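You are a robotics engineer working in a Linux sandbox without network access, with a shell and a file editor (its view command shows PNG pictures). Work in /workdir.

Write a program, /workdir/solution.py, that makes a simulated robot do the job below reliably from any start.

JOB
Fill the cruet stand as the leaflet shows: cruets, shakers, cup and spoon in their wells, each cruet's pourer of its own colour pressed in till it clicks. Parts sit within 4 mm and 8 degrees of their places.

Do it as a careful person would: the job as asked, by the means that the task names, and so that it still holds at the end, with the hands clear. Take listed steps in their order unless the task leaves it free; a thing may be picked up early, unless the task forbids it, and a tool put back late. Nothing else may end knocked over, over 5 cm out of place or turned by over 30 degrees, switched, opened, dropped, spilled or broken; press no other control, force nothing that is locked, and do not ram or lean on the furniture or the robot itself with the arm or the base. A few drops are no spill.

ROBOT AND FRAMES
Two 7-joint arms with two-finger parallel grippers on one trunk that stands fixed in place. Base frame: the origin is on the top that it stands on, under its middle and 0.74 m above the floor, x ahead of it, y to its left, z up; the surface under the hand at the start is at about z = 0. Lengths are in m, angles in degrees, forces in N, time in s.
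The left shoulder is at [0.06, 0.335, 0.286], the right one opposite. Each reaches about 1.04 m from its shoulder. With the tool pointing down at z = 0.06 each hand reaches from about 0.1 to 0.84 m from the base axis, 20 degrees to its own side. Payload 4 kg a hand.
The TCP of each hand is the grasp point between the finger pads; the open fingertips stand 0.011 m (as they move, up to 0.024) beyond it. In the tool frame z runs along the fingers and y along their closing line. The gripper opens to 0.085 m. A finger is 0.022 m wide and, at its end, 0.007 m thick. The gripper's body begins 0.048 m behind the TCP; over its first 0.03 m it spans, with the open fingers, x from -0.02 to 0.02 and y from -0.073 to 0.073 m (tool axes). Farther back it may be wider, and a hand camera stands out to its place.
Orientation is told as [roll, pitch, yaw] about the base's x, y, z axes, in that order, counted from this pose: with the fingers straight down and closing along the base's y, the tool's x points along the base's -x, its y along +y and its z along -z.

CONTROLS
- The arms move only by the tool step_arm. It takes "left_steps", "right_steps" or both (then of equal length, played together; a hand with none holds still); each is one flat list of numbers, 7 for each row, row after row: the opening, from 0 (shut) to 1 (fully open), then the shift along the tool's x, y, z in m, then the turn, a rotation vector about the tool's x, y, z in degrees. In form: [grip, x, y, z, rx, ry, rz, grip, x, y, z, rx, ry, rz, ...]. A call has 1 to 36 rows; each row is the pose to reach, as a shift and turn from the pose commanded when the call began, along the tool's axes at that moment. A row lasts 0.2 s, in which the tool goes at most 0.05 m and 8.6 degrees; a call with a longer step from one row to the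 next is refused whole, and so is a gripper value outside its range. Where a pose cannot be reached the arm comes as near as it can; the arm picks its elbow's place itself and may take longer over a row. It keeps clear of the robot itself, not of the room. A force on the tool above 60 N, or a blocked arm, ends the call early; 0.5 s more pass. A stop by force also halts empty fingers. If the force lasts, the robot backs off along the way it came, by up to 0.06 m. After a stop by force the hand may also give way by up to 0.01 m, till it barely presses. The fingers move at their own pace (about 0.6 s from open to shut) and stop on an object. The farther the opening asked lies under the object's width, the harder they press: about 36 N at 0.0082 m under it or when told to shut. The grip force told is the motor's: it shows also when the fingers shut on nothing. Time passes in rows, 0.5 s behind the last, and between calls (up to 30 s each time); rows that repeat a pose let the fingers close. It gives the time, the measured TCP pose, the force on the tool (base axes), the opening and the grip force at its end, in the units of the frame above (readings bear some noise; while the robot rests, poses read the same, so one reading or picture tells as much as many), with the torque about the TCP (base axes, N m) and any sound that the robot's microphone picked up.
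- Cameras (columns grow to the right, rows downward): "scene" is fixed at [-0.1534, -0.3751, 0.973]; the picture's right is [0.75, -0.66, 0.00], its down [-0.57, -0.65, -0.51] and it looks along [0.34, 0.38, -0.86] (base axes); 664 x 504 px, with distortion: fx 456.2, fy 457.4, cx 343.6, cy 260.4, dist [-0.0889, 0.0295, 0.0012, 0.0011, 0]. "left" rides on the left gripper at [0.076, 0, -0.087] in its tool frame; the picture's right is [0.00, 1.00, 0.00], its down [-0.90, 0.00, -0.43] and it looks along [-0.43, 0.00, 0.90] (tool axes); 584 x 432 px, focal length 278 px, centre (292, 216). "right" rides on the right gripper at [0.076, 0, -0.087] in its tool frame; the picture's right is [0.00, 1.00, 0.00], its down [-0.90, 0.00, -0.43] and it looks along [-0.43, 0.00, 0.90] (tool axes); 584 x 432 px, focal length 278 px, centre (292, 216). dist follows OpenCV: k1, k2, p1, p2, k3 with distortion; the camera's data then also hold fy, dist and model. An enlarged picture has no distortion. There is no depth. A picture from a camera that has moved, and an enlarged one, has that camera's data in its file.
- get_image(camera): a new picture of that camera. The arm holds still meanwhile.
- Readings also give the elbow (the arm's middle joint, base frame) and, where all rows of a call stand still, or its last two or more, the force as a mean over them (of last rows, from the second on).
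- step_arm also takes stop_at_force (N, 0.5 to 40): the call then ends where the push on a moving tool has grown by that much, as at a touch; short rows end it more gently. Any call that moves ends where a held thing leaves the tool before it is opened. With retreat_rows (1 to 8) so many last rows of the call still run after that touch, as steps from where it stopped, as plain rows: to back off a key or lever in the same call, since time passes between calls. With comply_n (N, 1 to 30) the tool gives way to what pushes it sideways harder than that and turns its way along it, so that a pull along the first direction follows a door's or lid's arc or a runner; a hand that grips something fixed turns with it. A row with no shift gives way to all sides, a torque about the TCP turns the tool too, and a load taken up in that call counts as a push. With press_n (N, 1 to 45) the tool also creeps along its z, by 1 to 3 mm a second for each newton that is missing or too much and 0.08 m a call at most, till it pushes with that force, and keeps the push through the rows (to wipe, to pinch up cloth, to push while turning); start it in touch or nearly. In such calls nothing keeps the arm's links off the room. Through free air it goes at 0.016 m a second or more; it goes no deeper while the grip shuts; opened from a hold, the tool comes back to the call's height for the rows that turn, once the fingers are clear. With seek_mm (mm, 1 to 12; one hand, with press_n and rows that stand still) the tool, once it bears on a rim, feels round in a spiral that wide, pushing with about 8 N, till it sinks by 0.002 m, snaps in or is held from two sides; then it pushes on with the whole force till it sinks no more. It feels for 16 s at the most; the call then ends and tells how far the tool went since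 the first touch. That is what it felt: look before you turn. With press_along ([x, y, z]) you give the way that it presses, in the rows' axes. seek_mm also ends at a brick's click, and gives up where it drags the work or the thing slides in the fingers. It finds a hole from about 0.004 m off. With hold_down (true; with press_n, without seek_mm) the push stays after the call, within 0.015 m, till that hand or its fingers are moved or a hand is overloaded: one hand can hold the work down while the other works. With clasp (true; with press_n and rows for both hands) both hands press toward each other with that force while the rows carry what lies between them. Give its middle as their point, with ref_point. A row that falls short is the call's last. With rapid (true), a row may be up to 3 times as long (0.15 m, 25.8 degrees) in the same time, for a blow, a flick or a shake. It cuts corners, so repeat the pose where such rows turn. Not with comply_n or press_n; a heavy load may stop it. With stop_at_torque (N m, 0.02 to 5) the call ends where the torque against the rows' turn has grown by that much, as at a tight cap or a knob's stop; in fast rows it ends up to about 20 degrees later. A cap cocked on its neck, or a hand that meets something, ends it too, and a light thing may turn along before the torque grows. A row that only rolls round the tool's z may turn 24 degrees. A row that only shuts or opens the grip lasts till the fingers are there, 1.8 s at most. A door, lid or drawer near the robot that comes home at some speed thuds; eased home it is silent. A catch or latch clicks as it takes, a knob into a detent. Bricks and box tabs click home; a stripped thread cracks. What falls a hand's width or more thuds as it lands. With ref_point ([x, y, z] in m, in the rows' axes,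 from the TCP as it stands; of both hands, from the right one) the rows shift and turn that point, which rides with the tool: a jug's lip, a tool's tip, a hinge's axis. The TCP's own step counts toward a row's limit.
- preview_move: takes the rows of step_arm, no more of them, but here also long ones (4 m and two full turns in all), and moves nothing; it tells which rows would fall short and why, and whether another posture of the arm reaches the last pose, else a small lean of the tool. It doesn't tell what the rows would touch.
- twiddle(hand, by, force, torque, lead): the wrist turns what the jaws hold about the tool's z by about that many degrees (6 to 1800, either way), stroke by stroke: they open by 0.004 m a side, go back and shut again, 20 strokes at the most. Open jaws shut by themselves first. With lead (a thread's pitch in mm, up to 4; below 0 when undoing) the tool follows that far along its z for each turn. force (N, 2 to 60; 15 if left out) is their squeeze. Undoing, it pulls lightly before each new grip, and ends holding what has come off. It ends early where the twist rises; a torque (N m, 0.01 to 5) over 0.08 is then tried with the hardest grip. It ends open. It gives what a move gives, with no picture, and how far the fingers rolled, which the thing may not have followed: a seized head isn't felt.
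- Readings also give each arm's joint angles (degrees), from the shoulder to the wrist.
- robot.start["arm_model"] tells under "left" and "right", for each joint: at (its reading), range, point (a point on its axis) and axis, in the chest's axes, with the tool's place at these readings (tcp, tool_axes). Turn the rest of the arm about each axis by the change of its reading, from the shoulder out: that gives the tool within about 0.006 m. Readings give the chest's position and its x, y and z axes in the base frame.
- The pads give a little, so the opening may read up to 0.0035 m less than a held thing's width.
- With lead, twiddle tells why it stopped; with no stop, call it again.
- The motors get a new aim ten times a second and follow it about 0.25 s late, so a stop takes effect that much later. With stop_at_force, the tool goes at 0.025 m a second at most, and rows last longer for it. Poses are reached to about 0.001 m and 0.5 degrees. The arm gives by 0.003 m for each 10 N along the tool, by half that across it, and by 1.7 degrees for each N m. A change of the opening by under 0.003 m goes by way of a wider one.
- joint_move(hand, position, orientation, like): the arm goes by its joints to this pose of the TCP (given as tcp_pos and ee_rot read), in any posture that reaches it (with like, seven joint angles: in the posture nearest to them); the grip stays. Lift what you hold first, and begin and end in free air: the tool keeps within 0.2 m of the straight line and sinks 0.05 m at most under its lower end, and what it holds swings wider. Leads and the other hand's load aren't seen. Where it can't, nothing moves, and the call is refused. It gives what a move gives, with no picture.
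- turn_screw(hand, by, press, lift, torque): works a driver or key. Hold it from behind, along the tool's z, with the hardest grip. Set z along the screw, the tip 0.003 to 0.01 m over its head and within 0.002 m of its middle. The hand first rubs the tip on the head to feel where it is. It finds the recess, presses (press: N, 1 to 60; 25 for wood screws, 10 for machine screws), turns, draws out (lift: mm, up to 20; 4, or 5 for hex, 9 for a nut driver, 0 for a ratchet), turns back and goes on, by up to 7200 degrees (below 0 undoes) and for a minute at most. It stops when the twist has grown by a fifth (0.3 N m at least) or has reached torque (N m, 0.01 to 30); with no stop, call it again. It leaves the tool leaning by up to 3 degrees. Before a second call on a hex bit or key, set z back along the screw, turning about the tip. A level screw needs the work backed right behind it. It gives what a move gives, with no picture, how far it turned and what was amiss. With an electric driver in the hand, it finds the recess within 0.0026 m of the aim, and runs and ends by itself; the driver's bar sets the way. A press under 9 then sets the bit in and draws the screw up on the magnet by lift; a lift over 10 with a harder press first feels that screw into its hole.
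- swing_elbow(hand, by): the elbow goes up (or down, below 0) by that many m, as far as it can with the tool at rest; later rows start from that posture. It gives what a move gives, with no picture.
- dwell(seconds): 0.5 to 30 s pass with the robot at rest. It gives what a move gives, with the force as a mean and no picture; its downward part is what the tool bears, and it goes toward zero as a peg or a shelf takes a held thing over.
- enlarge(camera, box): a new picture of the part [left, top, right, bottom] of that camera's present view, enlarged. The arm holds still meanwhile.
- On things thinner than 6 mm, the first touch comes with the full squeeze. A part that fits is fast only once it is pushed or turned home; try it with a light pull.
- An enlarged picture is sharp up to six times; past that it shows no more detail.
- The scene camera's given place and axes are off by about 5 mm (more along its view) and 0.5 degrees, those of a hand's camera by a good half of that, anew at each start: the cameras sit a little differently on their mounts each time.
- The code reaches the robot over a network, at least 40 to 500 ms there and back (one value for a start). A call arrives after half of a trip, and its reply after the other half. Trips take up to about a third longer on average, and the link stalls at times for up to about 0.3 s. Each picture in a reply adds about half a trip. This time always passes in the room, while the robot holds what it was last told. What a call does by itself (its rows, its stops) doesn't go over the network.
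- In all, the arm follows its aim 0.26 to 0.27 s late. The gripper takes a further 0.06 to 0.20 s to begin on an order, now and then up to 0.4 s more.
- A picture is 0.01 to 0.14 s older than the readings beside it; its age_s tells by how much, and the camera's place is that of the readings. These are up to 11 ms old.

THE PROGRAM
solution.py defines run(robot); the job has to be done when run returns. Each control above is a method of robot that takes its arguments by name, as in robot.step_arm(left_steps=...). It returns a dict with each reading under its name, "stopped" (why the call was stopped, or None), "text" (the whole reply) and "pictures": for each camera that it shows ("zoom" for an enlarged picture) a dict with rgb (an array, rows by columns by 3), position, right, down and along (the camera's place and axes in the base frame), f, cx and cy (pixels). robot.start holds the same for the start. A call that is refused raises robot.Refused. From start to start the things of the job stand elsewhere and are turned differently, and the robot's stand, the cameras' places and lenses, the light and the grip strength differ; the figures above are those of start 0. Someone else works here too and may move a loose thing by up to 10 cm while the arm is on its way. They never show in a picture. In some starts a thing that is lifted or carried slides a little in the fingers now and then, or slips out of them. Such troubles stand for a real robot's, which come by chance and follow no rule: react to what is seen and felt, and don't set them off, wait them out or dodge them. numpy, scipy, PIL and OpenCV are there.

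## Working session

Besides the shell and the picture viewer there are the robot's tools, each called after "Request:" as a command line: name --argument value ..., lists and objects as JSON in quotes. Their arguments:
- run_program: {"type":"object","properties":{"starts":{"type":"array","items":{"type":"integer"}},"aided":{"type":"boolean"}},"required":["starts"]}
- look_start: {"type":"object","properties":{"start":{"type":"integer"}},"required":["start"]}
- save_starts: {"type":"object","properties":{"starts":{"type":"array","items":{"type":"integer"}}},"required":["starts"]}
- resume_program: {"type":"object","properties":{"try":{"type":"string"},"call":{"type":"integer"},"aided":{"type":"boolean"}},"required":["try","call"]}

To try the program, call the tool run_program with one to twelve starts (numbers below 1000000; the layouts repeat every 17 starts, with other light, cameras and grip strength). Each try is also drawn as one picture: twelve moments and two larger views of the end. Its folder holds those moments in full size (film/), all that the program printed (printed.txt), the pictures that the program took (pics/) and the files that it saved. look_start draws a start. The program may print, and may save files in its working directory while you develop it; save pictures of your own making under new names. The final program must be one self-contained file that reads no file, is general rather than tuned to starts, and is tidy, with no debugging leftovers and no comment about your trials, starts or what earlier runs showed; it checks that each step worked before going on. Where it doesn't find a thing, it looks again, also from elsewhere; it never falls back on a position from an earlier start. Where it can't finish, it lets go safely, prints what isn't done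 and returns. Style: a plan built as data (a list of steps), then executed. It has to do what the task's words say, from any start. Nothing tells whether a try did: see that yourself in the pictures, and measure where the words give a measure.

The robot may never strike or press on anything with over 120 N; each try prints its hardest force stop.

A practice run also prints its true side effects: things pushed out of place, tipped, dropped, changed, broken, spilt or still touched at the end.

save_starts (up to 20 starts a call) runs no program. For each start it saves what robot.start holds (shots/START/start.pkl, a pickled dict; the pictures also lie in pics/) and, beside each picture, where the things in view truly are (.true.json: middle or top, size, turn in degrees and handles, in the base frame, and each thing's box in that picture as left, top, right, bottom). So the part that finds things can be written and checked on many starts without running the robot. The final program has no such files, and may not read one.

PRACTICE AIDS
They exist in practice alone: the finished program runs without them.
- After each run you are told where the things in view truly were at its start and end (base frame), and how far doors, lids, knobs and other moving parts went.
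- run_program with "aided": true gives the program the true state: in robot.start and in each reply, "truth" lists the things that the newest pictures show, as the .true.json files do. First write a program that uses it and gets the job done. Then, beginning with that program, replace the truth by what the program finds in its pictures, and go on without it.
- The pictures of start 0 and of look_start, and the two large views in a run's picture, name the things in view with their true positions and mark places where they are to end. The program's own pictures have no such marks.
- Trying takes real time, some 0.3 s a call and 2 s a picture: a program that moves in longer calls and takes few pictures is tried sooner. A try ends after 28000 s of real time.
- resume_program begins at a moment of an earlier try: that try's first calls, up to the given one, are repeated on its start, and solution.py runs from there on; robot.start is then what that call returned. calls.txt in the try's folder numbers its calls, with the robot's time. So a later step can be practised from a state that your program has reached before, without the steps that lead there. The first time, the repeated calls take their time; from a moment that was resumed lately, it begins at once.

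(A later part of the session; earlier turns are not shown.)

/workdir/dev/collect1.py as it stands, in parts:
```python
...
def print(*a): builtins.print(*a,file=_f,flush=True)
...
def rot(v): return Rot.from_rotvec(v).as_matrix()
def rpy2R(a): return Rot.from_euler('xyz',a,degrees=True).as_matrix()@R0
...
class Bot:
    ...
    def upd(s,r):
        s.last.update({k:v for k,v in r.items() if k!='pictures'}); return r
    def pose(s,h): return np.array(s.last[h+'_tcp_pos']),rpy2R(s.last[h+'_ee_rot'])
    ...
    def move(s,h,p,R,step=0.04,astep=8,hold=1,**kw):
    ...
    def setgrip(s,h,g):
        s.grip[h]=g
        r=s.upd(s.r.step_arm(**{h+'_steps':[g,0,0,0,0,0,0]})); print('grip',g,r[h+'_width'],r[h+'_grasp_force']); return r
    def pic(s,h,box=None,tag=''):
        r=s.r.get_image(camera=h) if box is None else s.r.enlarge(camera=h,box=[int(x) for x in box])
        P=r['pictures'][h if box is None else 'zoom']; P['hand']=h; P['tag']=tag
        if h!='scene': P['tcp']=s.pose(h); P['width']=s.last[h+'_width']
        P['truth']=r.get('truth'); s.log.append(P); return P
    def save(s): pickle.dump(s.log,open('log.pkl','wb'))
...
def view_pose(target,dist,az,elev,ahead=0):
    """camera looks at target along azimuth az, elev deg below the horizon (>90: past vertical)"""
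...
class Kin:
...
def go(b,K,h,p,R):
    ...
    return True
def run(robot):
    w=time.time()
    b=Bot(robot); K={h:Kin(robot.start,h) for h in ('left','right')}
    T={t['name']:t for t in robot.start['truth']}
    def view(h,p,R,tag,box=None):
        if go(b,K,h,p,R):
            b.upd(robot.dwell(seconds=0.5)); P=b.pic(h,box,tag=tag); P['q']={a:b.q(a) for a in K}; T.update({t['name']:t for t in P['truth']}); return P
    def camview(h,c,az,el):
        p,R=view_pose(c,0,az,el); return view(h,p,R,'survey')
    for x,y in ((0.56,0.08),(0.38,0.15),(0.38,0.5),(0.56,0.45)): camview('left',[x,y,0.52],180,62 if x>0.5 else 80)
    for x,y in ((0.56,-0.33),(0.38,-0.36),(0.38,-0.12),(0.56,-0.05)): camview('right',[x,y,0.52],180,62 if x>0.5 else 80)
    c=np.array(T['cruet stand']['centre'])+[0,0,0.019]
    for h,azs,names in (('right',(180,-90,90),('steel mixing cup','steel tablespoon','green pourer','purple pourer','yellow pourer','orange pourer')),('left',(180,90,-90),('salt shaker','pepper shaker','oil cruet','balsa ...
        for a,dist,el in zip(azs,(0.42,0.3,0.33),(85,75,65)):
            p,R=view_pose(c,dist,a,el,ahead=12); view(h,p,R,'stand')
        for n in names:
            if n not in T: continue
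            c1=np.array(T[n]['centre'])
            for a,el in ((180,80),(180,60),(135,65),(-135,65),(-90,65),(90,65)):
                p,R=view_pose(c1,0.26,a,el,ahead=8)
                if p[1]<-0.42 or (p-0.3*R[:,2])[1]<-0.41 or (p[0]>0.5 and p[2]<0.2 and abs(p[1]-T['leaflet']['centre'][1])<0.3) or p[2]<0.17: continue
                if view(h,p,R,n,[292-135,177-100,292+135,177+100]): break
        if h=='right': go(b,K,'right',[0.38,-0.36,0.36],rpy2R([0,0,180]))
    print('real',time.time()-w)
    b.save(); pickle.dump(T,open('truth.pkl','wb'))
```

View /workdir/tmp/a.png

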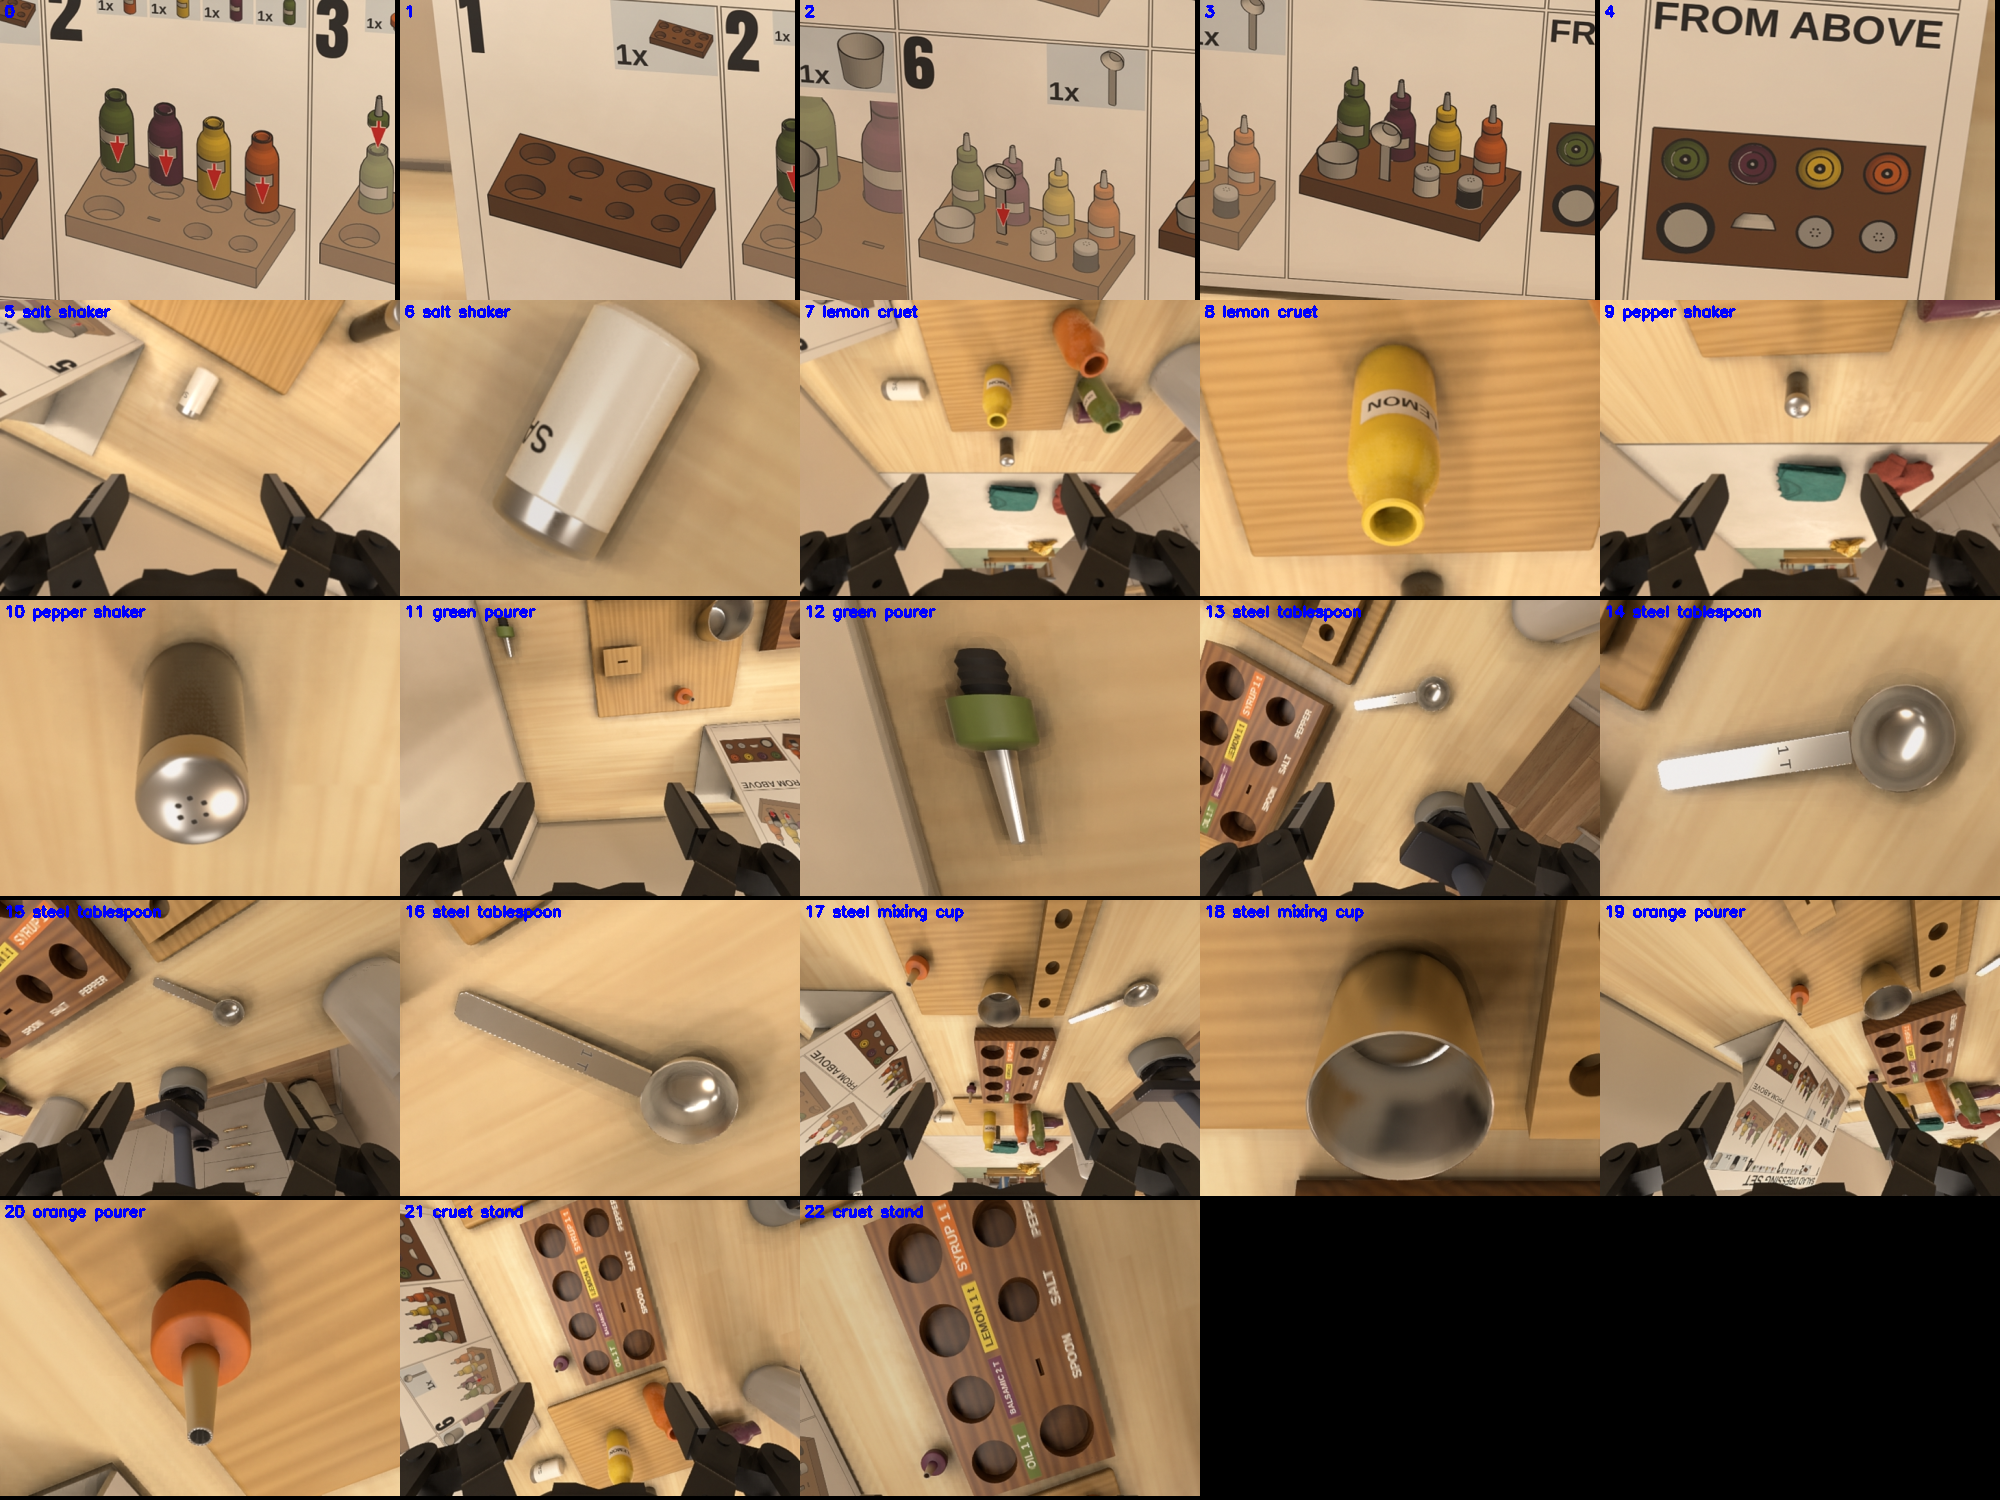

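```bash
cd /workdir && cat > dev/phys1_body.py <<'E'
def run(robot):
    b=Bot(robot); K={h:Kin(robot.start,h) for h in ('left','right')}
    T={t['name']:t for t in robot.start['truth']}
    def down(yaw): return rpy2R([0,0,yaw])
    def info(h,r,tag=''): print('   ',tag,'p',r[h+'_tcp_pos'],'F',r[h+'_ft_force'],'M',r[h+'_torque'],'w',r[h+'_width'],r[h+'_grasp_force'],r['stopped'],{k:r[k] for k in r if 'sound' in k or 'heard' in k})
    cmd={}
    def rel(h,d,n=1,hold=1,**kw):
        R=b.pose(h)[1]; d=R.T@np.array(d,float); rows=[]
        for i in list(range(1,n+1))+[n]*hold: rows+=[b.grip[h],*(d*i/n),0,0,0]
        r=b.upd(robot.step_arm(**{h+'_steps':[float(x) for x in rows]},**kw)); info(h,r,'rel'); return r
    def truth(h,n):
        P=b.pic(h,tag='t '+n); T.update({t['name']:t for t in P['truth']}); print('  truth',T[n])
    go(b,K,'left',[0.4,0.15,0.4],down(180)); truth('left','cruet stand'); 
    go(b,K,'right',[0.4,-0.3,0.4],down(180)); truth('right','green pourer')
    S=T['cruet stand']; Rs=rot([0,0,np.radians(S['yaw'])]); sc=np.array(S['centre'])*[1,1,0]
    well=lambda x,y: sc+Rs@np.array([x,y,0])/1e3
    def side(h,tag,dz):
        o='right' if h=='left' else 'left'; s=1 if h=='left' else -1
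        go(b,K,h,[0.36,0.12*s,0.36],down(180)); b.upd(robot.dwell(seconds=0.5))
        b.pic(h,tag='hand '+tag); b.pic(h,[146,150,438,366],tag='handz '+tag)
        p,R=view_pose([0.36,0.12*s,0.36-dz],0.26,-90*s,172)
        if go(b,K,o,p,R):
            b.upd(robot.dwell(seconds=0.5)); k=110 if 'cruet' in tag else 60
            P=b.pic(o,[292-k,216-k*0.74,292+k,216+k*0.74],tag='side '+tag); P['holder']=b.pose(h); print([t for t in P['truth'] if t['name']==tag])
        go(b,K,o,[0.4,-0.33*s,0.4],down(180))
    def pick(h,n,z,w0,w,yaw=180):
        c=np.array(T[n]['centre']); b.setgrip(h,w0/85)
        go(b,K,h,[c[0],c[1],z+0.16],down(yaw)); truth(h,n); c=np.array(T[n]['centre'])
        b.move(h,[c[0],c[1],z+0.03],down(yaw)); b.move(h,[c[0],c[1],z],down(yaw),stop_at_force=10)
        b.setgrip(h,max(0,w/85)); r=b.upd(robot.dwell(seconds=0.5)); info(h,r,'gripped')
        b.move(h,[c[0],c[1],z+0.18],down(yaw)); r=b.upd(robot.dwell(seconds=0.5)); info(h,r,'lifted')
    def release(h,w):
        b.setgrip(h,w/85); rel(h,[0,0,0.12],4)
    for n,x,off in (('oil cruet',-100.5,0),('balsamic cruet',-33.5,0.0025)):
        pick('left',n,T[n]['foot_top_z'][1]+0.006,55,0)
        if off==0: side('left',n,0.06)
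        p=well(x,42)+[off,0,0]
        go(b,K,'left',p+[0,0,0.3],down(180)); b.move('left',p+[0,0,0.172],down(180))
        r=rel('left',[0,0,-0.05],10,0,stop_at_force=6); print(r['text'][:600])
        if off:
            r=rel('left',[0,0,0],1,3,press_n=8,seek_mm=5); print(r['text'][:900])
            r=rel('left',[0,0,-0.05],10,0,stop_at_force=6)
        release('left',55); truth('left',n)
    go(b,K,'left',[0.4,0.35,0.4],down(180))
    n='green pourer'; pick('right',n,0.017+0.0225,50,0); side('right',n,0.012)
    c=np.array(T['oil cruet']['centre']); top=T['oil cruet']['foot_top_z'][1]
    go(b,K,'right',[c[0],c[1],0.3],down(180)); b.move('right',[c[0],c[1],top+0.045],down(180))
    b.pic('right',[146,150,438,366],tag='above')
    for i in range(22):
        r=rel('right',[0,0,-0.0015],1,2)
        if 'click' in r['text'].lower(): print(r['text'])
        if r['right_ft_force'][2]>40: break
    b.pic('right',[146,150,438,366],tag='in')
    release('right',50); truth('right',n)
    n='steel mixing cup'; pick('right',n,0.056+0.002,85,40,yaw=-100); side('right',n,0.03)
    p=well(-94,-36); go(b,K,'right',p+[0,0,0.3],down(90)); b.move('right',p+[0,0,0.11],down(90))
    rel('right',[0,0,-0.06],10,0,stop_at_force=6); release('right',80); truth('right',n)
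    go(b,K,'right',[0.4,-0.35,0.4],down(180))
    n='salt shaker'; pick('left',n,0.081-0.005,55,0,yaw=90); side('left',n,0.03)
    p=well(36,-30); go(b,K,'left',p+[0,0,0.3],down(90)); b.move('left',p+[0,0,0.115],down(90))
    rel('left',[0,0,-0.06],10,0,stop_at_force=6); release('left',55); truth('left',n)
    b.save()
E
python3 - <<'E'
s=open('/workdir/dev/collect1.py').read()
head=s[:s.index('def run(robot):')]
open('/workdir/dev/scratch_head.py','w').write(head)
open('/workdir/solution.py','w').write(head+open('/workdir/dev/phys1_body.py').read())
E
```

```text
(no output)
```

Request:
run_program --starts '[0]' --aided true

```text
start 0: the program ran to its end; ended at 238 s after 130 calls; force stops 0; side effects: none; picture: runs/010_start0/film.png
truly, at the start (base frame, m): cruet stand middle [0.322, 0.069, 0.019], turned -93.0 degrees; oil cruet middle [0.457, 0.24, 0.071], turned 36.0 degrees; balsamic cruet middle [0.39, 0.538, 0.059], turned 90.0 degrees; lemon cruet middle [0.2, 0.432, 0.059], turned 11.0 degrees; syrup cruet middle [0.262, 0.269, 0.071], turned -105.0 degrees; steel mixing cup middle [0.193, -0.181, 0.028], turned -32.0 degrees; steel tablespoon middle [0.288, -0.117, 0.024], turned 104.0 degrees; salt shaker middle [0.306, 0.335, 0.047], turned 127.0 degrees; pepper shaker middle [0.181, 0.206, 0.035], turned -59.0 degrees; green pourer middle [0.205, -0.346, 0.029], turned 59.0 degrees; purple pourer middle [0.488, -0.341, 0.041], turned -26.0 degrees; yellow pourer middle [0.2, -0.262, 0.029], turned 152.0 degrees; orange pourer middle [0.442, -0.252, 0.041], turned 15.0 degrees; drying board middle [0.372, -0.238, 0.018], turned -90.0 degrees; leaflet middle [0.62, 0.042, 0.133], turned -92.0 degrees; bamboo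 board middle [0.359, 0.361, 0.006], turned -90.0 degrees
truly, at the end (base frame, m): cruet stand middle [0.323, 0.069, 0.019], turned -93.0 degrees; oil cruet middle [0.37, 0.167, 0.073], turned 31.0 degrees; balsamic cruet middle [0.365, 0.101, 0.073], turned 96.0 degrees; lemon cruet middle [0.2, 0.432, 0.059], turned 11.0 degrees; syrup cruet middle [0.262, 0.269, 0.071], turned -105.0 degrees; steel mixing cup middle [0.193, -0.181, 0.028], turned -32.0 degrees; steel tablespoon middle [0.288, -0.117, 0.024], turned 104.0 degrees; salt shaker middle [0.291, 0.036, 0.049], turned 126.0 degrees; pepper shaker middle [0.181, 0.206, 0.035], turned -59.0 degrees; green pourer middle [0.205, -0.346, 0.029], turned 59.0 degrees; purple pourer middle [0.488, -0.341, 0.041], turned -26.0 degrees; yellow pourer middle [0.2, -0.262, 0.029], turned 152.0 degrees; orange pourer middle [0.442, -0.252, 0.041], turned 15.0 degrees; leaflet middle [0.62, 0.042, 0.133], turned -92.0 degrees; drying board middle [0.372, -0.238, 0.018], turned -90.0 degrees; bamboo board middle [0.359, 0.361, 0.006], turned -90.0 degrees
```

```bash
cd /workdir && cut -c1-260 runs/010_start0/out.txt | grep -v '^   like' | head -120
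```

```text
jmove left [0.4  0.15 0.4 ] err mm [ 0.2 -0.4 -0.1] deg [-0.2 -0.2 -0.1] None q [  4.9  11.5 -29.2  78.1   5.5  91.6 -33.3] t 9.8
  truth {'name': 'cruet stand', 'centre': [0.322, 0.069, 0.019], 'size': [0.27, 0.15, 0.038], 'yaw': -93.0, 'tilt': 0, 'foot_top_z': [0.0, 0.038]}
jmove right [ 0.4 -0.3  0.4] err mm [ 0.2 -0.2 -0.3] deg [0.1 0.1 0.1] None q [-113.5  -18.9  -90.6   84.1  -19.    95.5   21. ] t 17.2
  truth {'name': 'green pourer', 'centre': [0.205, -0.346, 0.029], 'size': [0.027, 0.027, 0.058], 'yaw': 59.0, 'tilt': 0, 'foot_top_z': [0.0, 0.058]}
grip 0.6470588235294118 0.0552 0.0
jmove left [0.457 0.24  0.296] err mm [ 0.1  0.2 -0. ] deg [-0.2 -0.1 -0.1] None q [ -5.8  16.1 -24.   91.1   6.6  74.  -19.1] t 20.6
  truth {'name': 'oil cruet', 'centre': [0.457, 0.24, 0.071], 'size': [0.044, 0.044, 0.118], 'yaw': 36.0, 'tilt': 0, 'foot_top_z': [0.012, 0.13]}
move left [0.457 0.24  0.166] err mm [-0.1  0.9  0.4] deg [ 0.2  0.1 -0.1] None q [ -3.   24.6 -21.3 105.6  11.2  52.  -23.4] t 22.6
move left [0.457 0.24  0.136] err mm [-0.3 -0.4  0.9] deg [ 0.1  0.1 -0.1] None q [ -1.8  27.3 -20.1 108.   12.7  47.  -24.9] t 24.7
grip 0 0.0255 35.9
    gripped p [0.4568, 0.2397, 0.1371] F [-0.2, -0.6, 0.2] M [-0.04, -0.02, 0.0] w 0.0255 35.6 None {}
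move left [0.457 0.24  0.316] err mm [-1.   1.7 -2.3] deg [ 0.1 -0.1 -0.1] None q [ -4.3  15.1 -22.   88.9   5.8  77.  -18.2] t 29.1
    lifted p [0.4559, 0.2417, 0.3133] F [0.7, -0.6, -1.9] M [0.0, 0.02, 0.02] w 0.0255 35.9 None {}
jmove left [0.36 0.12 0.36] err mm [-0.3 -0.1  0.1] deg [-0.1  0.   0. ] None q [  6.5   9.5 -33.9  88.    5.2  84.  -40.6] t 32.4
refused it found no way there; nothing moved
jmove right [ 0.4  -0.33  0.4 ] err mm [-0.1 -0.3 -0.1] deg [0.2 0.1 0.1] None q [-118.2  -17.9  -91.6   84.3  -18.1   95.1   25.1] t 35.4
jmove left [0.3692 0.1672 0.3   ] err mm [-0.4  0.2 -0.4] deg [-0.1  0.   0. ] None q [ -5.1   9.4 -37.9  99.8   6.   72.7 -34.3] t 36.9
move left [0.3692 0.1672 0.172 ] err mm [-0.3 -0.1  1.6] deg [-0.1  0.   0. ] None q [  0.5  19.2 -34.3 115.   13.9  49.8 -42.4] t 38.6
    rel p [0.3695, 0.1668, 0.1392] F [0.1, -0.1, 0.4] M [0.05, 0.06, 0.01] w 0.0255 35.7 stopped in row 9 (left hand): the force on the tool changed by as much as was asked; the commanded pose now lies on the row's line, as far along as the tool got {}
clock: 41.0
left_tcp_pos: [0.3695, 0.1668, 0.1392]
left_ee_rot: [0.1, -0.1, 180.0]
left_ft_force: [0.1, -0.1, 0.4]
left_torque: [0.05, 0.06, 0.01]
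left_width: 0.0255
left_grasp_force: 35.7
left_joint angles: [2.1, 23.3, -33.2, 117.7, 18.0, 43.9, -46.3]
left_elbow: [0.2223, 0.3299, 0.6753]
right_tcp_pos: [0.3999, -0.3302, 0.3998]
right_ee_rot: [-0.1, -0.1, -179.9]
right_ft_force: [0.4, 0.8, 0.0]
right_torque: [0.0, 0.01, -0.02]
right_width: 0.085
right_grasp_force: 0.0
right_joint angles: [-118.1, -18.0, -91.5, 84.3, -18.1, 95.1, 25.0]
right_elbow: [0.1128, -0.2038, 0.6835]
left joints allow a 
grip 0.6470588235294118 0.0552 0.0
    rel p [0.3688, 0.1672, 0.2578] F [-0.2, 0.5, 0.7] M [0.03, -0.01, 0.0] w 0.0552 0.0 None {}
  truth {'name': 'oil cruet', 'centre': [0.37, 0.167, 0.073], 'size': [0.044, 0.044, 0.118], 'yaw': 36.0, 'tilt': 0, 'foot_top_z': [0.014, 0.132]}
grip 0.6470588235294118 0.0552 0.1
jmove left [0.39  0.538 0.284] err mm [-0.3 -0.1 -0.4] deg [-0.1  0.1  0. ] None q [-50.7  14.4 -23.2  95.6   5.9  71.3  26.2] t 49.3
  truth {'name': 'balsamic cruet', 'centre': [0.39, 0.538, 0.059], 'size': [0.044, 0.044, 0.118], 'yaw': 90.0, 'tilt': 0, 'foot_top_z': [0.0, 0.118]}
move left [0.39  0.538 0.154] err mm [-0.9 -0.2  0.8] deg [0.1 0.  0. ] None q [-47.4  23.5 -20.1 109.9  10.7  48.3  21.7] t 51.2
move left [0.39  0.538 0.124] err mm [ 0.6 -0.2  0.1] deg [0.1 0.  0. ] None q [-46.1  26.8 -18.8 112.1  12.4  43.   20.1] t 53.4
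grip 0 0.0269 35.8
    gripped p [0.3907, 0.5379, 0.1243] F [0.4, -0.3, 0.2] M [-0.01, -0.03, 0.02] w 0.0269 35.9 None {}
move left [0.39  0.538 0.304] err mm [ 0.3  1.5 -1.1] deg [0.1 0.  0. ] None q [-51.1  13.6 -23.5  92.9   5.7  74.6  26.6] t 58.3
    lifted p [0.3904, 0.5395, 0.3025] F [0.6, 0.4, -1.2] M [0.0, 0.02, 0.02] w 0.0269 35.9 None {}
jmove left [0.3682 0.1003 0.3   ] err mm [-0.1 -0.1  0.4] deg [ 0.1 -0.   0. ] None q [ 13.   13.6 -29.8  94.2   7.1  74.1 -44. ] t 63.9
move left [0.3682 0.1003 0.172 ] err mm [-1.7  0.9 -0.6] deg [-0.1 -0.   0.1] None q [ 16.2  22.1 -26.9 109.6  12.5  51.1 -49.3] t 65.6
    rel p [0.3673, 0.0997, 0.1385] F [-1.2, 0.8, -0.3] M [0.02, 0.06, 0.01] w 0.0269 35.2 stopped in row 9 (left hand): the force on the tool changed by as much as was asked; the commanded pose now lies on the row's line, as far along as the tool got {}
clock: 68.0
left_tcp_pos: [0.3673, 0.0997, 0.1385]
left_ee_rot: [0.1, 0.0, -179.9]
left_ft_force: [-1.2, 0.8, -0.3]
left_torque: [0.02, 0.06, 0.01]
left_width: 0.0269
left_grasp_force: 35.2
left_joint angles: [18.0, 25.5, -25.1, 112.0, 14.7, 45.6, -51.4]
left_elbow: [0.2324, 0.2785, 0.6659]
right_tcp_pos: [0.3999, -0.3302, 0.3998]
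right_ee_rot: [-0.1, -0.1, -179.9]
right_ft_force: [0.5, 0.0, -0.3]
right_torque: [0.01, 0.01, 0.02]
right_width: 0.085
right_grasp_force: 0.1
right_joint angles: [-118.1, -18.0, -91.5, 84.3, -18.1, 95.1, 25.0]
right_elbow: [0.115, -0.2012, 0.685]
left joints allow a
    rel p [0.3633, 0.1015, 0.1375] F [0.7, -2.3, 4.7] M [-0.14, 0.04, 0.03] w 0.0269 36.1 None {}
clock: 85.3
left_tcp_pos: [0.3633, 0.1015, 0.1375]
left_ee_rot: [0.7, 0.2, -180.0]
left_ft_force: [0.7, -2.3, 4.7]
left_mean force: [-0.91, 1.1, 6.64]
left_torque: [-0.14, 0.04, 0.03]
left_width: 0.0269
left_grasp_force: 36.1
left_joint angles: [18.2, 24.7, -24.4, 113.4, 13.8, 44.1, -50.5]
left_elbow: [0.2278, 0.2782, 0.669]
right_tcp_pos: [0.3999, -0.3302, 0.3999]
right_ee_rot: [-0.1, -0.1, -179.9]
right_ft_force: [0.5, 0.0, 0.2]
right_mean force: [0.03, 0.0, -0.03]
right_torque: [0.0, -0.01, 0.01]
right_width: 0.085
right_grasp_force: 0.1
right_joint angles: [-118.1, -18.0, -91.5, 84.3, -18.1, 95.1, 25.0]
right_elbow: [0.115, -0.2012, 0.685]
left joints allow a turn about the tool's z of: [280.0, -210.0]
the left tool went since the first touch: [-0.0048, 0.0021, -0.0008]
chest position: [-0.0001, 0.0, 0.2857]
chest axes: [[1.0, 0.0, 0.0001], [0.0, 1.0, 0.0], [-0.0001, 0.0, 1.0]]
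    rel p [0.3644, 0.1014, 0.1377] F [0.1, -0.2, 0.7] M [0.02, 0.0, 0.0] w 0.0269 36.3 stopped in row 2 (left hand): the force on the tool changed by as much as was asked; the commanded pose now lies on the row's line, as far along as the tool got {}
grip 0.6470588235294118 0.0554 0.0
    rel p [0.3629, 0.1023, 0.2568] F [-0.8, 0.8, -0.2] M [0.0, 0.0, 0.0] w 0.0554 0.2 None {}
  truth {'name': 'balsamic cruet', 'centre': [0.364, 0.101, 0.073], 'size': [0.044, 0.044, 0.118], 'yaw': 97.0, 'tilt': 0, 'foot_top_z': [0.014, 0.132]}
jmove left [0.4  0.35 0.4 ] err mm [-0.5  0.3 -0.6] deg [-0.   0.1  0.1] None q [-8.2  3.7 -5.  85.7  0.3 90.6  3.2] t 93.0
grip 0.5882352941176471 0.05 0.0
jmove right [ 0.205  -0.346   0.1995] err mm [-0.5  0.5 -0.6] deg [ 0.1  0.1 -0.1] None q [-67.7 -21.8 -39.8 139.8 -16.2  58.5  38.6] t 97.7
  truth {'name': 'green pourer', 'centre': [0.205, -0.346, 0.029], 'size': [0.027, 0.027, 0.058], 'yaw': 59.0, 'tilt': 0, 'foot_top_z': [0.0, 0.058]}
move right [ 0.205  -0.346   0.0695] err mm [ 1.8 -2.  90.4] deg [-0.1  0.2  0. ] None q [-95.  -25.7 -58.4 145.  -27.4  52.6  56.9] t 100.0
move right [ 0.205  -0.346   0.0395] err mm [  2.9  -1.4 118.9] deg [0.1 0.5 0.1] None q [-95.3 -24.5 -60.  144.8 -26.9  51.8  55.4] t 101.0
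grip 0 0.0001 29.2
    gripped p [0.2079, -0.3473, 0.1583] F [0.2, -0.3, 0.2] M [0.02, 0.0, 0.01] w 0.0001 29.1 None {}
move right [ 0.205  -0.346   0.2195] err mm [-1.1  0.1  0. ] deg [-0.2  0.1  0.1] None q [-85.4 -32.  -42.2 136.7 -22.1  69.6  56. ] t 105.0
    lifted p [0.2039, -0.3459, 0.2195] F [-0.5, 0.4, 0.1] M [0.0, -0.01, -0.02] w 0.0001 29.1 None {}
jmove right [ 0.36 -0.12  0.36] err mm [ 0.3 -0.1  0.1] deg [-0.2  0.1  0.1] None q [-89.5 -29.  -87.   87.1 -28.8  94.1   0.9] t 109.8
refused it found no way there; nothing moved
jmove left [0.4  0.33 0.4 ] err mm [-0.3 -0.1 -0.1] deg [0.1 0.1 0.1] None q [-6.1  3.7 -6.5 85.6  0.5 90.8 -0.4] t 112.8
jmove right [0.37  0.167 0.3  ] err mm [ 0.2  0.1 -0.6] deg [-0.3 -0.2 -0.1] None q [-105.5  -46.5 -127.9   48.1  -34.9   97.4  -38.2] t 115.7
move right [0.37  0.167 0.177] err mm [ 0.9  0.6 -0.2] deg [ 0.1  0.2 -0.1] None q [-102.   -51.4 -128.7   64.6  -38.4   80.2  -32.3] t 117.4
    rel p [0.3698, 0.1678, 0.1759] F [-0.5, 0.7, 0.1] M [-0.01, 0.02, 0.0] w 0.0001 28.6 None {}
    rel p [0.3703, 0.1671, 0.1737] F [-0.5, 0.8, -0.2] M [0.01, 0.02, 0.0] w 0.0001 29.0 None {}
    rel p [0.3704, 0.1672, 0.1729] F [0.7, -0.5, -0.3] M [-0.01, 0.01, 0.0] w 0.0001 28.7 None {}
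    rel p [0.3702, 0.1674, 0.1718] F [-0.3, -0.2, 0.4] M [-0.02, 0.02, 0.02] w 0.0001 29.6 None {}
    rel p [0.3705, 0.1674, 0.1704] F [-0.8, -0.2, -0.1] M [0.02, 0.03, 0.04] w 0.0001 28.5 None {}
    rel p [0.3705, 0.1676, 0.1683] F [0.3, 0.2, 0.5] M [0.01, 0.02, -0.03] w 0.0001 28.4 None {}
    rel p [0.3692, 0.1673, 0.1674] F [-0.6, -1.0, 0.5] M [0.0, 0.02, -0.01] w 0.0001 28.7 None {}
```

```bash
cd /workdir && cut -c1-200 runs/010_start0/out.txt | grep -v '^   like' | tail -32 | cut -c1-150
python3 - <<'E'
s=open('/workdir/dev/phys1_body.py').read()
a=s.index("    for n,x,off in"); 
s=s[:a]+'''    for n,x,off in (('syrup cruet',100.5,0),('oil cruet',-100.5,0.004)):
        pick('left',n,T[n]['foot_top_z'][1]+0.006,55,0)
        b.pic('left',tag='hand'); b.pic('left',[146,150,438,366],tag='handz')
        p=well(x,42)+[off,0,0]
        go(b,K,'left',p+[0,0,0.3],down(180)); go(b,K,'left',p+[0,0,0.172],down(180))
        r=rel('left',[0,0,-0.05],10,0,stop_at_force=6)
        if r['left_tcp_pos'][2]>0.145:
            r=rel('left',[0,0,0],1,3,press_n=8,seek_mm=6); print(r['text'][-400:])
            r=rel('left',[0,0,-0.05],10,0,stop_at_force=6)
        release('left',55); truth('left',n)
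    go(b,K,'left',[0.4,0.38,0.4],down(180))
    for n,m,off in (('orange pourer','syrup cruet',0),('purple pourer','oil cruet',0.003)):
        pick('right',n,0.012+0.017+0.0225,50,0); b.pic('right',tag='hand'); b.pic('right',[146,150,438,366],tag='handz')
        c=np.array(T[m]['centre'])+[off,0,0]; top=T[m]['foot_top_z'][1]
        go(b,K,'right',[c[0],c[1],0.3],down(180)); go(b,K,'right',[c[0],c[1],top+0.045],down(180))
        b.pic('right',[146,150,438,366],tag='above')
        for i in range(26):
            r=rel('right',[0,0,-0.0015],1,2)
            if 'click' in r['text'].lower(): print(r['text'][-300:],list(r))
            if r['right_ft_force'][2]>40: break
        b.pic('right',[146,150,438,366],tag='in')
        r=rel('right',[0,0,0.004],1,2);r=rel('right',[0,0,0.004],1,2);r=rel('right',[0,0,0.004],1,2); r=rel('right',[0,0,0.004],1,2);r=rel('right',[0,0,0.004],1,2)
        truth('right',m)
        r=rel('right',[0,0,-0.02],5,0,stop_at_force=6)
        release('right',50); truth('right',n)
    b.save()
'''
open('/workdir/solution.py','w').write(open('/workdir/dev/scratch_head.py').read()+s)
E
```

```text
    gripped p [0.1928, -0.1802, 0.0953] F [0.4, 0.7, -0.1] M [-0.01, -0.02, 0.0] w 0.0398 0.1 None {}
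move right [ 0.193 -0.181  0.238] err mm [ 2.3  0.4 -1.5] deg [-0.16  0.23  0.1 ] None q [-53.3 -38.4 -55.1 127.9 -31.1  78.6  92. ] t 166.3
    lifted p [0.1952, -0.1807, 0.2365] F [-0.3, 0.0, -0.3] M [-0.02, 0.01, 0.03] w 0.0398 0.1 None {}
jmove right [ 0.36 -0.12  0.36] err mm [ 0.   0.3 -0.3] deg [-0.   0.2  0.1] None q [-89.7 -29.  -87.   87.2 -29.   94.1   1. ] t 172.9
refused it found no way there; nothing moved
jmove left [0.4  0.33 0.4 ] err mm [-0.2  0.1 -0.1] deg [-0.   0.1  0.1] None q [-6.2  3.7 -6.5 85.6  0.5 90.8 -0.3] t 176.1
jmove right [0.291  0.1648 0.3   ] err mm [-0.1  0.2 -0.1] deg [ 0.  -0.1  0.1] None q [ -89.7  -45.  -113.4   60.1  -40.7   96.2 -127. ] t 183.4
move right [0.291  0.1648 0.11  ] err mm [ 0.6 -1.8 -0.1] deg [0.  0.1 0. ] None q [ -87.7  -55.5 -119.4   80.3  -48.9   72.4 -118. ] t 185.3
    rel p [0.2907, 0.1646, 0.0601] F [-1.9, -0.1, 1.5] M [0.0, -0.04, 0.02] w 0.0398 0.1 stopped in row 10 (right hand): the force on the tool changed
grip 0.9411764705882353 0.0793 0.1
    rel p [0.2905, 0.1637, 0.1829] F [-0.6, -0.2, 0.1] M [0.02, 0.01, -0.02] w 0.08 0.1 None {}
  truth {'name': 'steel mixing cup', 'centre': [0.193, -0.181, 0.028], 'size': [0.058, 0.057, 0.056], 'yaw': -32.0, 'tilt': 0, 'foot_top_z': [0.0, 0.0
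jmove right [ 0.4  -0.35  0.4 ] err mm [-0.1  0.5 -0.4] deg [ 0.   0.1 -0.2] None q [-124.8  -12.9 -102.3   84.2  -12.5   93.    21.4] t 199.8
grip 0.6470588235294118 0.0554 0.0
jmove left [0.306 0.335 0.236] err mm [-0.1  0.2 -0.7] deg [0.  0.  0.2] None q [ -7.7  -3.1  -5.9 123.9  -0.3  59.2  91.9] t 206.3
  truth {'name': 'salt shaker', 'centre': [0.306, 0.335, 0.047], 'size': [0.035, 0.035, 0.069], 'yaw': 127.0, 'tilt': 0, 'foot_top_z': [0.012, 0.081]}
move left [0.306 0.335 0.106] err mm [-1.2 -0.8  0. ] deg [ 0.   0.2 -0.3] None q [ -0.7  13.8   0.6 138.7  -0.2  27.7  91.8] t 208.2
move left [0.306 0.335 0.076] err mm [ 2.2 -0.6 -0.5] deg [-0.3 -0.2  0.2] None q [-1.800e+00  1.990e+01 -1.000e-01  1.407e+02 -8.000e-01  1.920e+01
  9.230e+01] t 210.4
grip 0 0.0349 36.2
    gripped p [0.3082, 0.3344, 0.0756] F [-0.2, 0.9, -0.3] M [-0.01, -0.02, -0.03] w 0.0349 36.2 None {}
move left [0.306 0.335 0.256] err mm [-1.2 -1.2  1. ] deg [ 0.3 -0.2 -0.3] None q [ -1.6  -5.3  -0.8 121.4   0.3  63.7  91. ] t 214.8
    lifted p [0.3049, 0.334, 0.2569] F [-0.1, 0.2, -0.9] M [-0.01, -0.03, -0.01] w 0.0349 35.9 None {}
jmove left [0.36 0.12 0.36] err mm [-0.2 -0.2 -0.1] deg [0.1 0.1 0.1] None q [ 32.3   7.5  -3.   88.7   0.4  84.  -35.4] t 223.1
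refused it found no way there; nothing moved
jmove right [ 0.4  -0.33  0.4 ] err mm [-0.2  0.2 -0.5] deg [-0.1  0.2 -0.1] None q [-120.9  -13.  -101.6   84.4  -12.5   93.    18.1] t 226.2
jmove left [0.2902 0.0346 0.3   ] err mm [ 0.3  0.5 -0.3] deg [-0.   0.1  0.2] None q [47.8 10.3 -4.7 96.5  0.8 73.3 37.2] t 230.7
move left [0.2902 0.0346 0.115 ] err mm [-1.1 -1.2  0.7] deg [-0.1  0.  -0.2] None q [ 50.1  24.7  -2.7 116.    1.8  39.3  36.3] t 232.6
    rel p [0.2906, 0.0354, 0.0776] F [0.2, 0.5, 1.0] M [-0.03, 0.01, -0.02] w 0.0349 36.0 stopped in row 8 (left hand): the force on the tool changed 
grip 0.6470588235294118 0.0549 0.1
    rel p [0.2905, 0.0348, 0.1991] F [0.2, -0.1, 0.2] M [0.03, 0.03, 0.02] w 0.0549 0.1 None {}
  truth {'name': 'salt shaker', 'centre': [0.291, 0.036, 0.049], 'size': [0.035, 0.035, 0.069], 'yaw': 126.0, 'tilt': 0, 'foot_top_z': [0.014, 0.083]}
```

Request:
run_program --starts '[0]' --aided true

```text
start 0: the program ran to its end; ended at 206 s after 143 calls; force stops 0; side effects: none; picture: runs/011_start0/film.png
truly, at the start (base frame, m): cruet stand middle [0.322, 0.069, 0.019], turned -93.0 degrees; oil cruet middle [0.457, 0.24, 0.071], turned 36.0 degrees; balsamic cruet middle [0.39, 0.538, 0.059], turned 90.0 degrees; lemon cruet middle [0.2, 0.432, 0.059], turned 11.0 degrees; syrup cruet middle [0.262, 0.269, 0.071], turned -105.0 degrees; steel mixing cup middle [0.193, -0.181, 0.028], turned -32.0 degrees; steel tablespoon middle [0.288, -0.117, 0.024], turned 104.0 degrees; salt shaker middle [0.306, 0.335, 0.047], turned 127.0 degrees; pepper shaker middle [0.181, 0.206, 0.035], turned -59.0 degrees; green pourer middle [0.205, -0.346, 0.029], turned 59.0 degrees; purple pourer middle [0.488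, -0.341, 0.041], turned -26.0 degrees; yellow pourer middle [0.2, -0.262, 0.029], turned 152.0 degrees; orange pourer middle [0.442, -0.252, 0.041], turned 15.0 degrees; drying board middle [0.372, -0.238, 0.018], turned -90.0 degrees; leaflet middle [0.62, 0.042, 0.133], turned -92.0 degrees; bamboo board middle [0.359, 0.361, 0.006], turned -90.0 degrees
truly, at the end (base frame, m): cruet stand middle [0.322, 0.069, 0.019], turned -93.0 degrees; oil cruet middle [0.368, 0.167, 0.073], turned 36.0 degrees; balsamic cruet middle [0.39, 0.538, 0.059], turned 90.0 degrees; lemon cruet middle [0.2, 0.432, 0.059], turned 11.0 degrees; syrup cruet middle [0.358, -0.034, 0.073], turned -105.0 degrees; steel mixing cup middle [0.193, -0.181, 0.028], turned -32.0 degrees; steel tablespoon middle [0.288, -0.117, 0.025], turned 104.0 degrees; salt shaker middle [0.306, 0.335, 0.047], turned 127.0 degrees; pepper shaker middle [0.181, 0.206, 0.035], turned -59.0 degrees; green pourer middle [0.205, -0.346, 0.029], turned 59.0 degrees; purple pourer middle [0.368, 0.167, 0.147], turned -26.0 degrees; yellow pourer middle [0.2, -0.262, 0.029], turned 152.0 degrees; orange pourer middle [0.358, -0.034, 0.147], turned 15.0 degrees; leaflet middle [0.62, 0.042, 0.133], turned -92.0 degrees; bamboo board middle [0.359, 0.361, 0.006], turned -90.0 degrees
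```

```bash
cd /workdir && grep -v '^   like\|^jmove\|^move\|^grip\|joint angles\|elbow\|^right_\|chest' runs/011_start0/out.txt | sed -e 's/stopped in row \([0-9]*\).*/STOP\1/' -e "s/'size.*'yaw'/yaw/" -e 's/None {}//' | cut -c1-420 | awk '!/rel p/ || /STOP/ || !/F \[[-0-9. ]*,[-0-9. ]*, -?0\.[0-9]\]/'
```

```text
  truth {'name': 'cruet stand', 'centre': [0.322, 0.069, 0.019], yaw: -93.0, 'tilt': 0, 'foot_top_z': [0.0, 0.038]}
  truth {'name': 'green pourer', 'centre': [0.205, -0.346, 0.029], yaw: 59.0, 'tilt': 0, 'foot_top_z': [0.0, 0.058]}
  truth {'name': 'syrup cruet', 'centre': [0.262, 0.269, 0.071], yaw: -105.0, 'tilt': 0, 'foot_top_z': [0.012, 0.13]}
 -1.600e+01] t 23.5
    gripped p [0.2613, 0.269, 0.1367] F [-0.3, -0.6, 0.2] M [0.01, -0.02, 0.0] w 0.0259 35.6 
    lifted p [0.2614, 0.2695, 0.3135] F [0.7, -0.6, -1.9] M [0.0, 0.02, 0.02] w 0.0259 35.9 
    rel p [0.3582, -0.0335, 0.1386] F [0.6, -0.7, 0.1] M [-0.01, -0.08, -0.02] w 0.0259 35.7 STOP9
  truth {'name': 'syrup cruet', 'centre': [0.359, -0.033, 0.073], yaw: -105.0, 'tilt': 0, 'foot_top_z': [0.014, 0.132]}
  truth {'name': 'oil cruet', 'centre': [0.457, 0.24, 0.071], yaw: 36.0, 'tilt': 0, 'foot_top_z': [0.012, 0.13]}
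    gripped p [0.4575, 0.2401, 0.1363] F [-0.7, -0.3, 0.4] M [-0.03, 0.0, -0.01] w 0.0256 35.9 
    lifted p [0.4549, 0.2403, 0.3169] F [0.8, -1.0, -1.7] M [0.03, 0.02, 0.0] w 0.0256 35.2 
    rel p [0.3724, 0.1664, 0.1605] F [0.1, 0.4, -0.7] M [-0.03, 0.02, 0.01] w 0.0256 35.8 STOP4
    rel p [0.3726, 0.1663, 0.1385] F [-0.7, -0.9, 0.6] M [-0.04, -0.01, -0.03] w 0.0256 35.9 STOP4

left joints allow a turn about the tool's z of: [280.0, -220.0]
the left tool went since the first touch: [0.0002, -0.0003, -0.0214]
STOP4
    rel p [0.3723, 0.1664, 0.1385] F [0.2, 0.5, 0.3] M [0.02, 0.03, 0.03] w 0.0256 36.0 STOP2
  truth {'name': 'oil cruet', 'centre': [0.369, 0.167, 0.073], yaw: 36.0, 'tilt': 0, 'foot_top_z': [0.014, 0.132]}
  truth {'name': 'orange pourer', 'centre': [0.442, -0.252, 0.041], yaw: 15.0, 'tilt': 0, 'foot_top_z': [0.012, 0.07]}
    gripped p [0.4422, -0.2512, 0.0509] F [0.6, 0.2, 0.6] M [-0.03, -0.02, -0.01] w 0.0268 36.0 
    lifted p [0.4437, -0.2521, 0.231] F [-0.6, 0.7, -0.2] M [0.04, 0.01, 0.01] w 0.0268 36.4 
    rel p [0.3591, -0.0329, 0.1591] F [-0.9, -0.7, -1.2] M [-0.02, 0.0, 0.02] w 0.0268 35.6 
    rel p [0.3592, -0.0335, 0.1567] F [-0.9, -1.7, 2.3] M [-0.28, -0.01, -0.02] w 0.0268 35.7 None {'heard': 'snap'}
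    rel p [0.3597, -0.0331, 0.1566] F [-0.2, -1.1, 5.3] M [-0.39, 0.04, 0.03] w 0.0268 35.8 
    rel p [0.3597, -0.0331, 0.1566] F [-0.1, -1.9, 8.3] M [-0.37, 0.08, 0.0] w 0.0268 35.6 
    rel p [0.36, -0.0326, 0.1564] F [-1.7, -1.5, 12.3] M [-0.31, 0.05, 0.02] w 0.0268 35.6 
    rel p [0.3597, -0.0323, 0.1563] F [-2.0, -1.6, 13.8] M [-0.29, 0.05, 0.02] w 0.0268 36.1 
    rel p [0.3598, -0.0323, 0.1563] F [-1.7, -1.5, 17.7] M [-0.27, 0.07, 0.03] w 0.0268 35.6 
    rel p [0.3598, -0.0322, 0.1563] F [-2.2, -3.0, 22.1] M [-0.28, 0.08, 0.01] w 0.0268 35.9 
    rel p [0.3605, -0.0322, 0.1562] F [-2.4, -3.3, 24.0] M [-0.3, 0.14, 0.04] w 0.0268 35.3 
    rel p [0.3601, -0.0322, 0.1562] F [-3.3, -1.8, 25.7] M [-0.25, 0.04, 0.02] w 0.0268 36.0 
    rel p [0.3602, -0.0321, 0.156] F [-2.7, -2.6, 30.1] M [-0.26, 0.07, 0.07] w 0.0268 36.2 
    rel p [0.3604, -0.0321, 0.156] F [-3.3, -3.4, 31.9] M [-0.17, 0.1, 0.04] w 0.0268 36.2 
    rel p [0.3605, -0.0321, 0.156] F [-3.0, -4.1, 34.5] M [-0.19, 0.11, 0.03] w 0.0268 35.4 
    rel p [0.3606, -0.032, 0.1559] F [-4.1, -4.9, 37.0] M [-0.21, 0.1, 0.01] w 0.0268 36.2 
    rel p [0.3605, -0.032, 0.1559] F [-3.3, -3.7, 30.4] M [-0.14, 0.07, 0.06] w 0.0268 35.7 
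    rel p [0.3602, -0.0321, 0.1559] F [-1.5, -2.1, 21.1] M [-0.14, -0.03, 0.01] w 0.0268 35.6 
    rel p [0.3596, -0.0321, 0.156] F [0.8, -1.5, 12.4] M [0.01, -0.06, 0.04] w 0.0268 36.4 
    rel p [0.3588, -0.0323, 0.1562] F [1.3, 0.9, 3.6] M [0.07, -0.11, -0.02] w 0.0268 36.0 
    rel p [0.3587, -0.0334, 0.1575] F [-0.3, 0.5, -1.9] M [0.01, 0.0, -0.02] w 0.0268 36.0 
  truth {'name': 'syrup cruet', 'centre': [0.358, -0.034, 0.075], yaw: -105.0, 'tilt': 0, 'foot_top_z': [0.015, 0.134]}
    rel p [0.3588, -0.0333, 0.156] F [-0.9, -0.1, 0.8] M [-0.02, 0.0, 0.01] w 0.0268 35.8 STOP3
  truth {'name': 'orange pourer', 'centre': [0.358, -0.034, 0.147], yaw: 15.0, 'tilt': 0, 'foot_top_z': [0.118, 0.176]}
  truth {'name': 'purple pourer', 'centre': [0.488, -0.341, 0.041], yaw: -26.0, 'tilt': 0, 'foot_top_z': [0.012, 0.07]}
    gripped p [0.4883, -0.3396, 0.0505] F [0.2, -0.5, -0.3] M [-0.06, -0.02, -0.02] w 0.0266 36.2 
    lifted p [0.4876, -0.3411, 0.2291] F [0.2, -0.5, 0.4] M [-0.02, -0.04, 0.01] w 0.0266 36.0 
    rel p [0.3718, 0.167, 0.157] F [-2.5, 0.7, 2.9] M [-0.07, 0.12, 0.0] w 0.0266 35.7 
    rel p [0.3718, 0.1671, 0.157] F [-1.7, -1.0, 4.0] M [-0.1, 0.12, -0.03] w 0.0266 36.6 
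    rel p [0.3718, 0.1673, 0.1569] F [-2.3, -0.2, 8.5] M [-0.16, 0.15, -0.04] w 0.0266 36.3 
    rel p [0.3719, 0.1674, 0.157] F [-2.1, -0.6, 9.7] M [-0.18, 0.15, 0.01] w 0.0266 35.5 
    rel p [0.3718, 0.1676, 0.157] F [-3.4, -1.3, 12.7] M [-0.22, 0.14, -0.03] w 0.0266 35.9 
    rel p [0.372, 0.1677, 0.157] F [-4.0, -3.2, 14.9] M [-0.27, 0.14, -0.01] w 0.0266 35.6 
    rel p [0.3721, 0.1679, 0.157] F [-4.4, -3.6, 16.8] M [-0.33, 0.17, -0.04] w 0.0266 35.6 
    rel p [0.3723, 0.168, 0.157] F [-5.0, -3.5, 19.1] M [-0.4, 0.18, -0.02] w 0.0266 35.7 
    rel p [0.3723, 0.168, 0.1569] F [-3.8, -4.2, 22.1] M [-0.33, 0.13, -0.06] w 0.0266 35.9 
    rel p [0.3722, 0.168, 0.1568] F [-5.1, -4.2, 23.1] M [-0.39, 0.2, -0.01] w 0.0266 35.7 
    rel p [0.3724, 0.1681, 0.1568] F [-5.2, -4.2, 24.9] M [-0.37, 0.19, -0.04] w 0.0266 36.0 
    rel p [0.3723, 0.168, 0.1568] F [-5.4, -4.1, 28.4] M [-0.47, 0.21, -0.02] w 0.0266 35.4 
    rel p [0.3724, 0.1679, 0.1568] F [-3.8, -2.6, 23.3] M [-0.33, 0.08, -0.03] w 0.0266 36.4 
    rel p [0.3726, 0.1675, 0.1569] F [-2.5, -0.9, 15.7] M [-0.1, 0.07, -0.04] w 0.0266 35.6 
    rel p [0.3727, 0.1677, 0.1569] F [-1.8, -1.9, 10.9] M [-0.08, 0.08, 0.05] w 0.0266 36.1 
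    rel p [0.3727, 0.1677, 0.157] F [-0.7, 0.1, 4.6] M [-0.01, 0.04, 0.0] w 0.0266 36.0 
    rel p [0.3716, 0.1674, 0.1572] F [0.2, -1.0, -2.0] M [-0.01, -0.03, -0.03] w 0.0266 35.9 
  truth {'name': 'oil cruet', 'centre': [0.369, 0.167, 0.074], yaw: 36.0, 'tilt': 1, 'foot_top_z': [0.014, 0.133]}
    rel p [0.372, 0.1676, 0.157] F [-0.1, -0.5, 0.5] M [0.0, 0.01, 0.02] w 0.0266 36.1 STOP3
  truth {'name': 'purple pourer', 'centre': [0.368, 0.167, 0.147], yaw: -26.0, 'tilt': 0, 'foot_top_z': [0.118, 0.176]}
```

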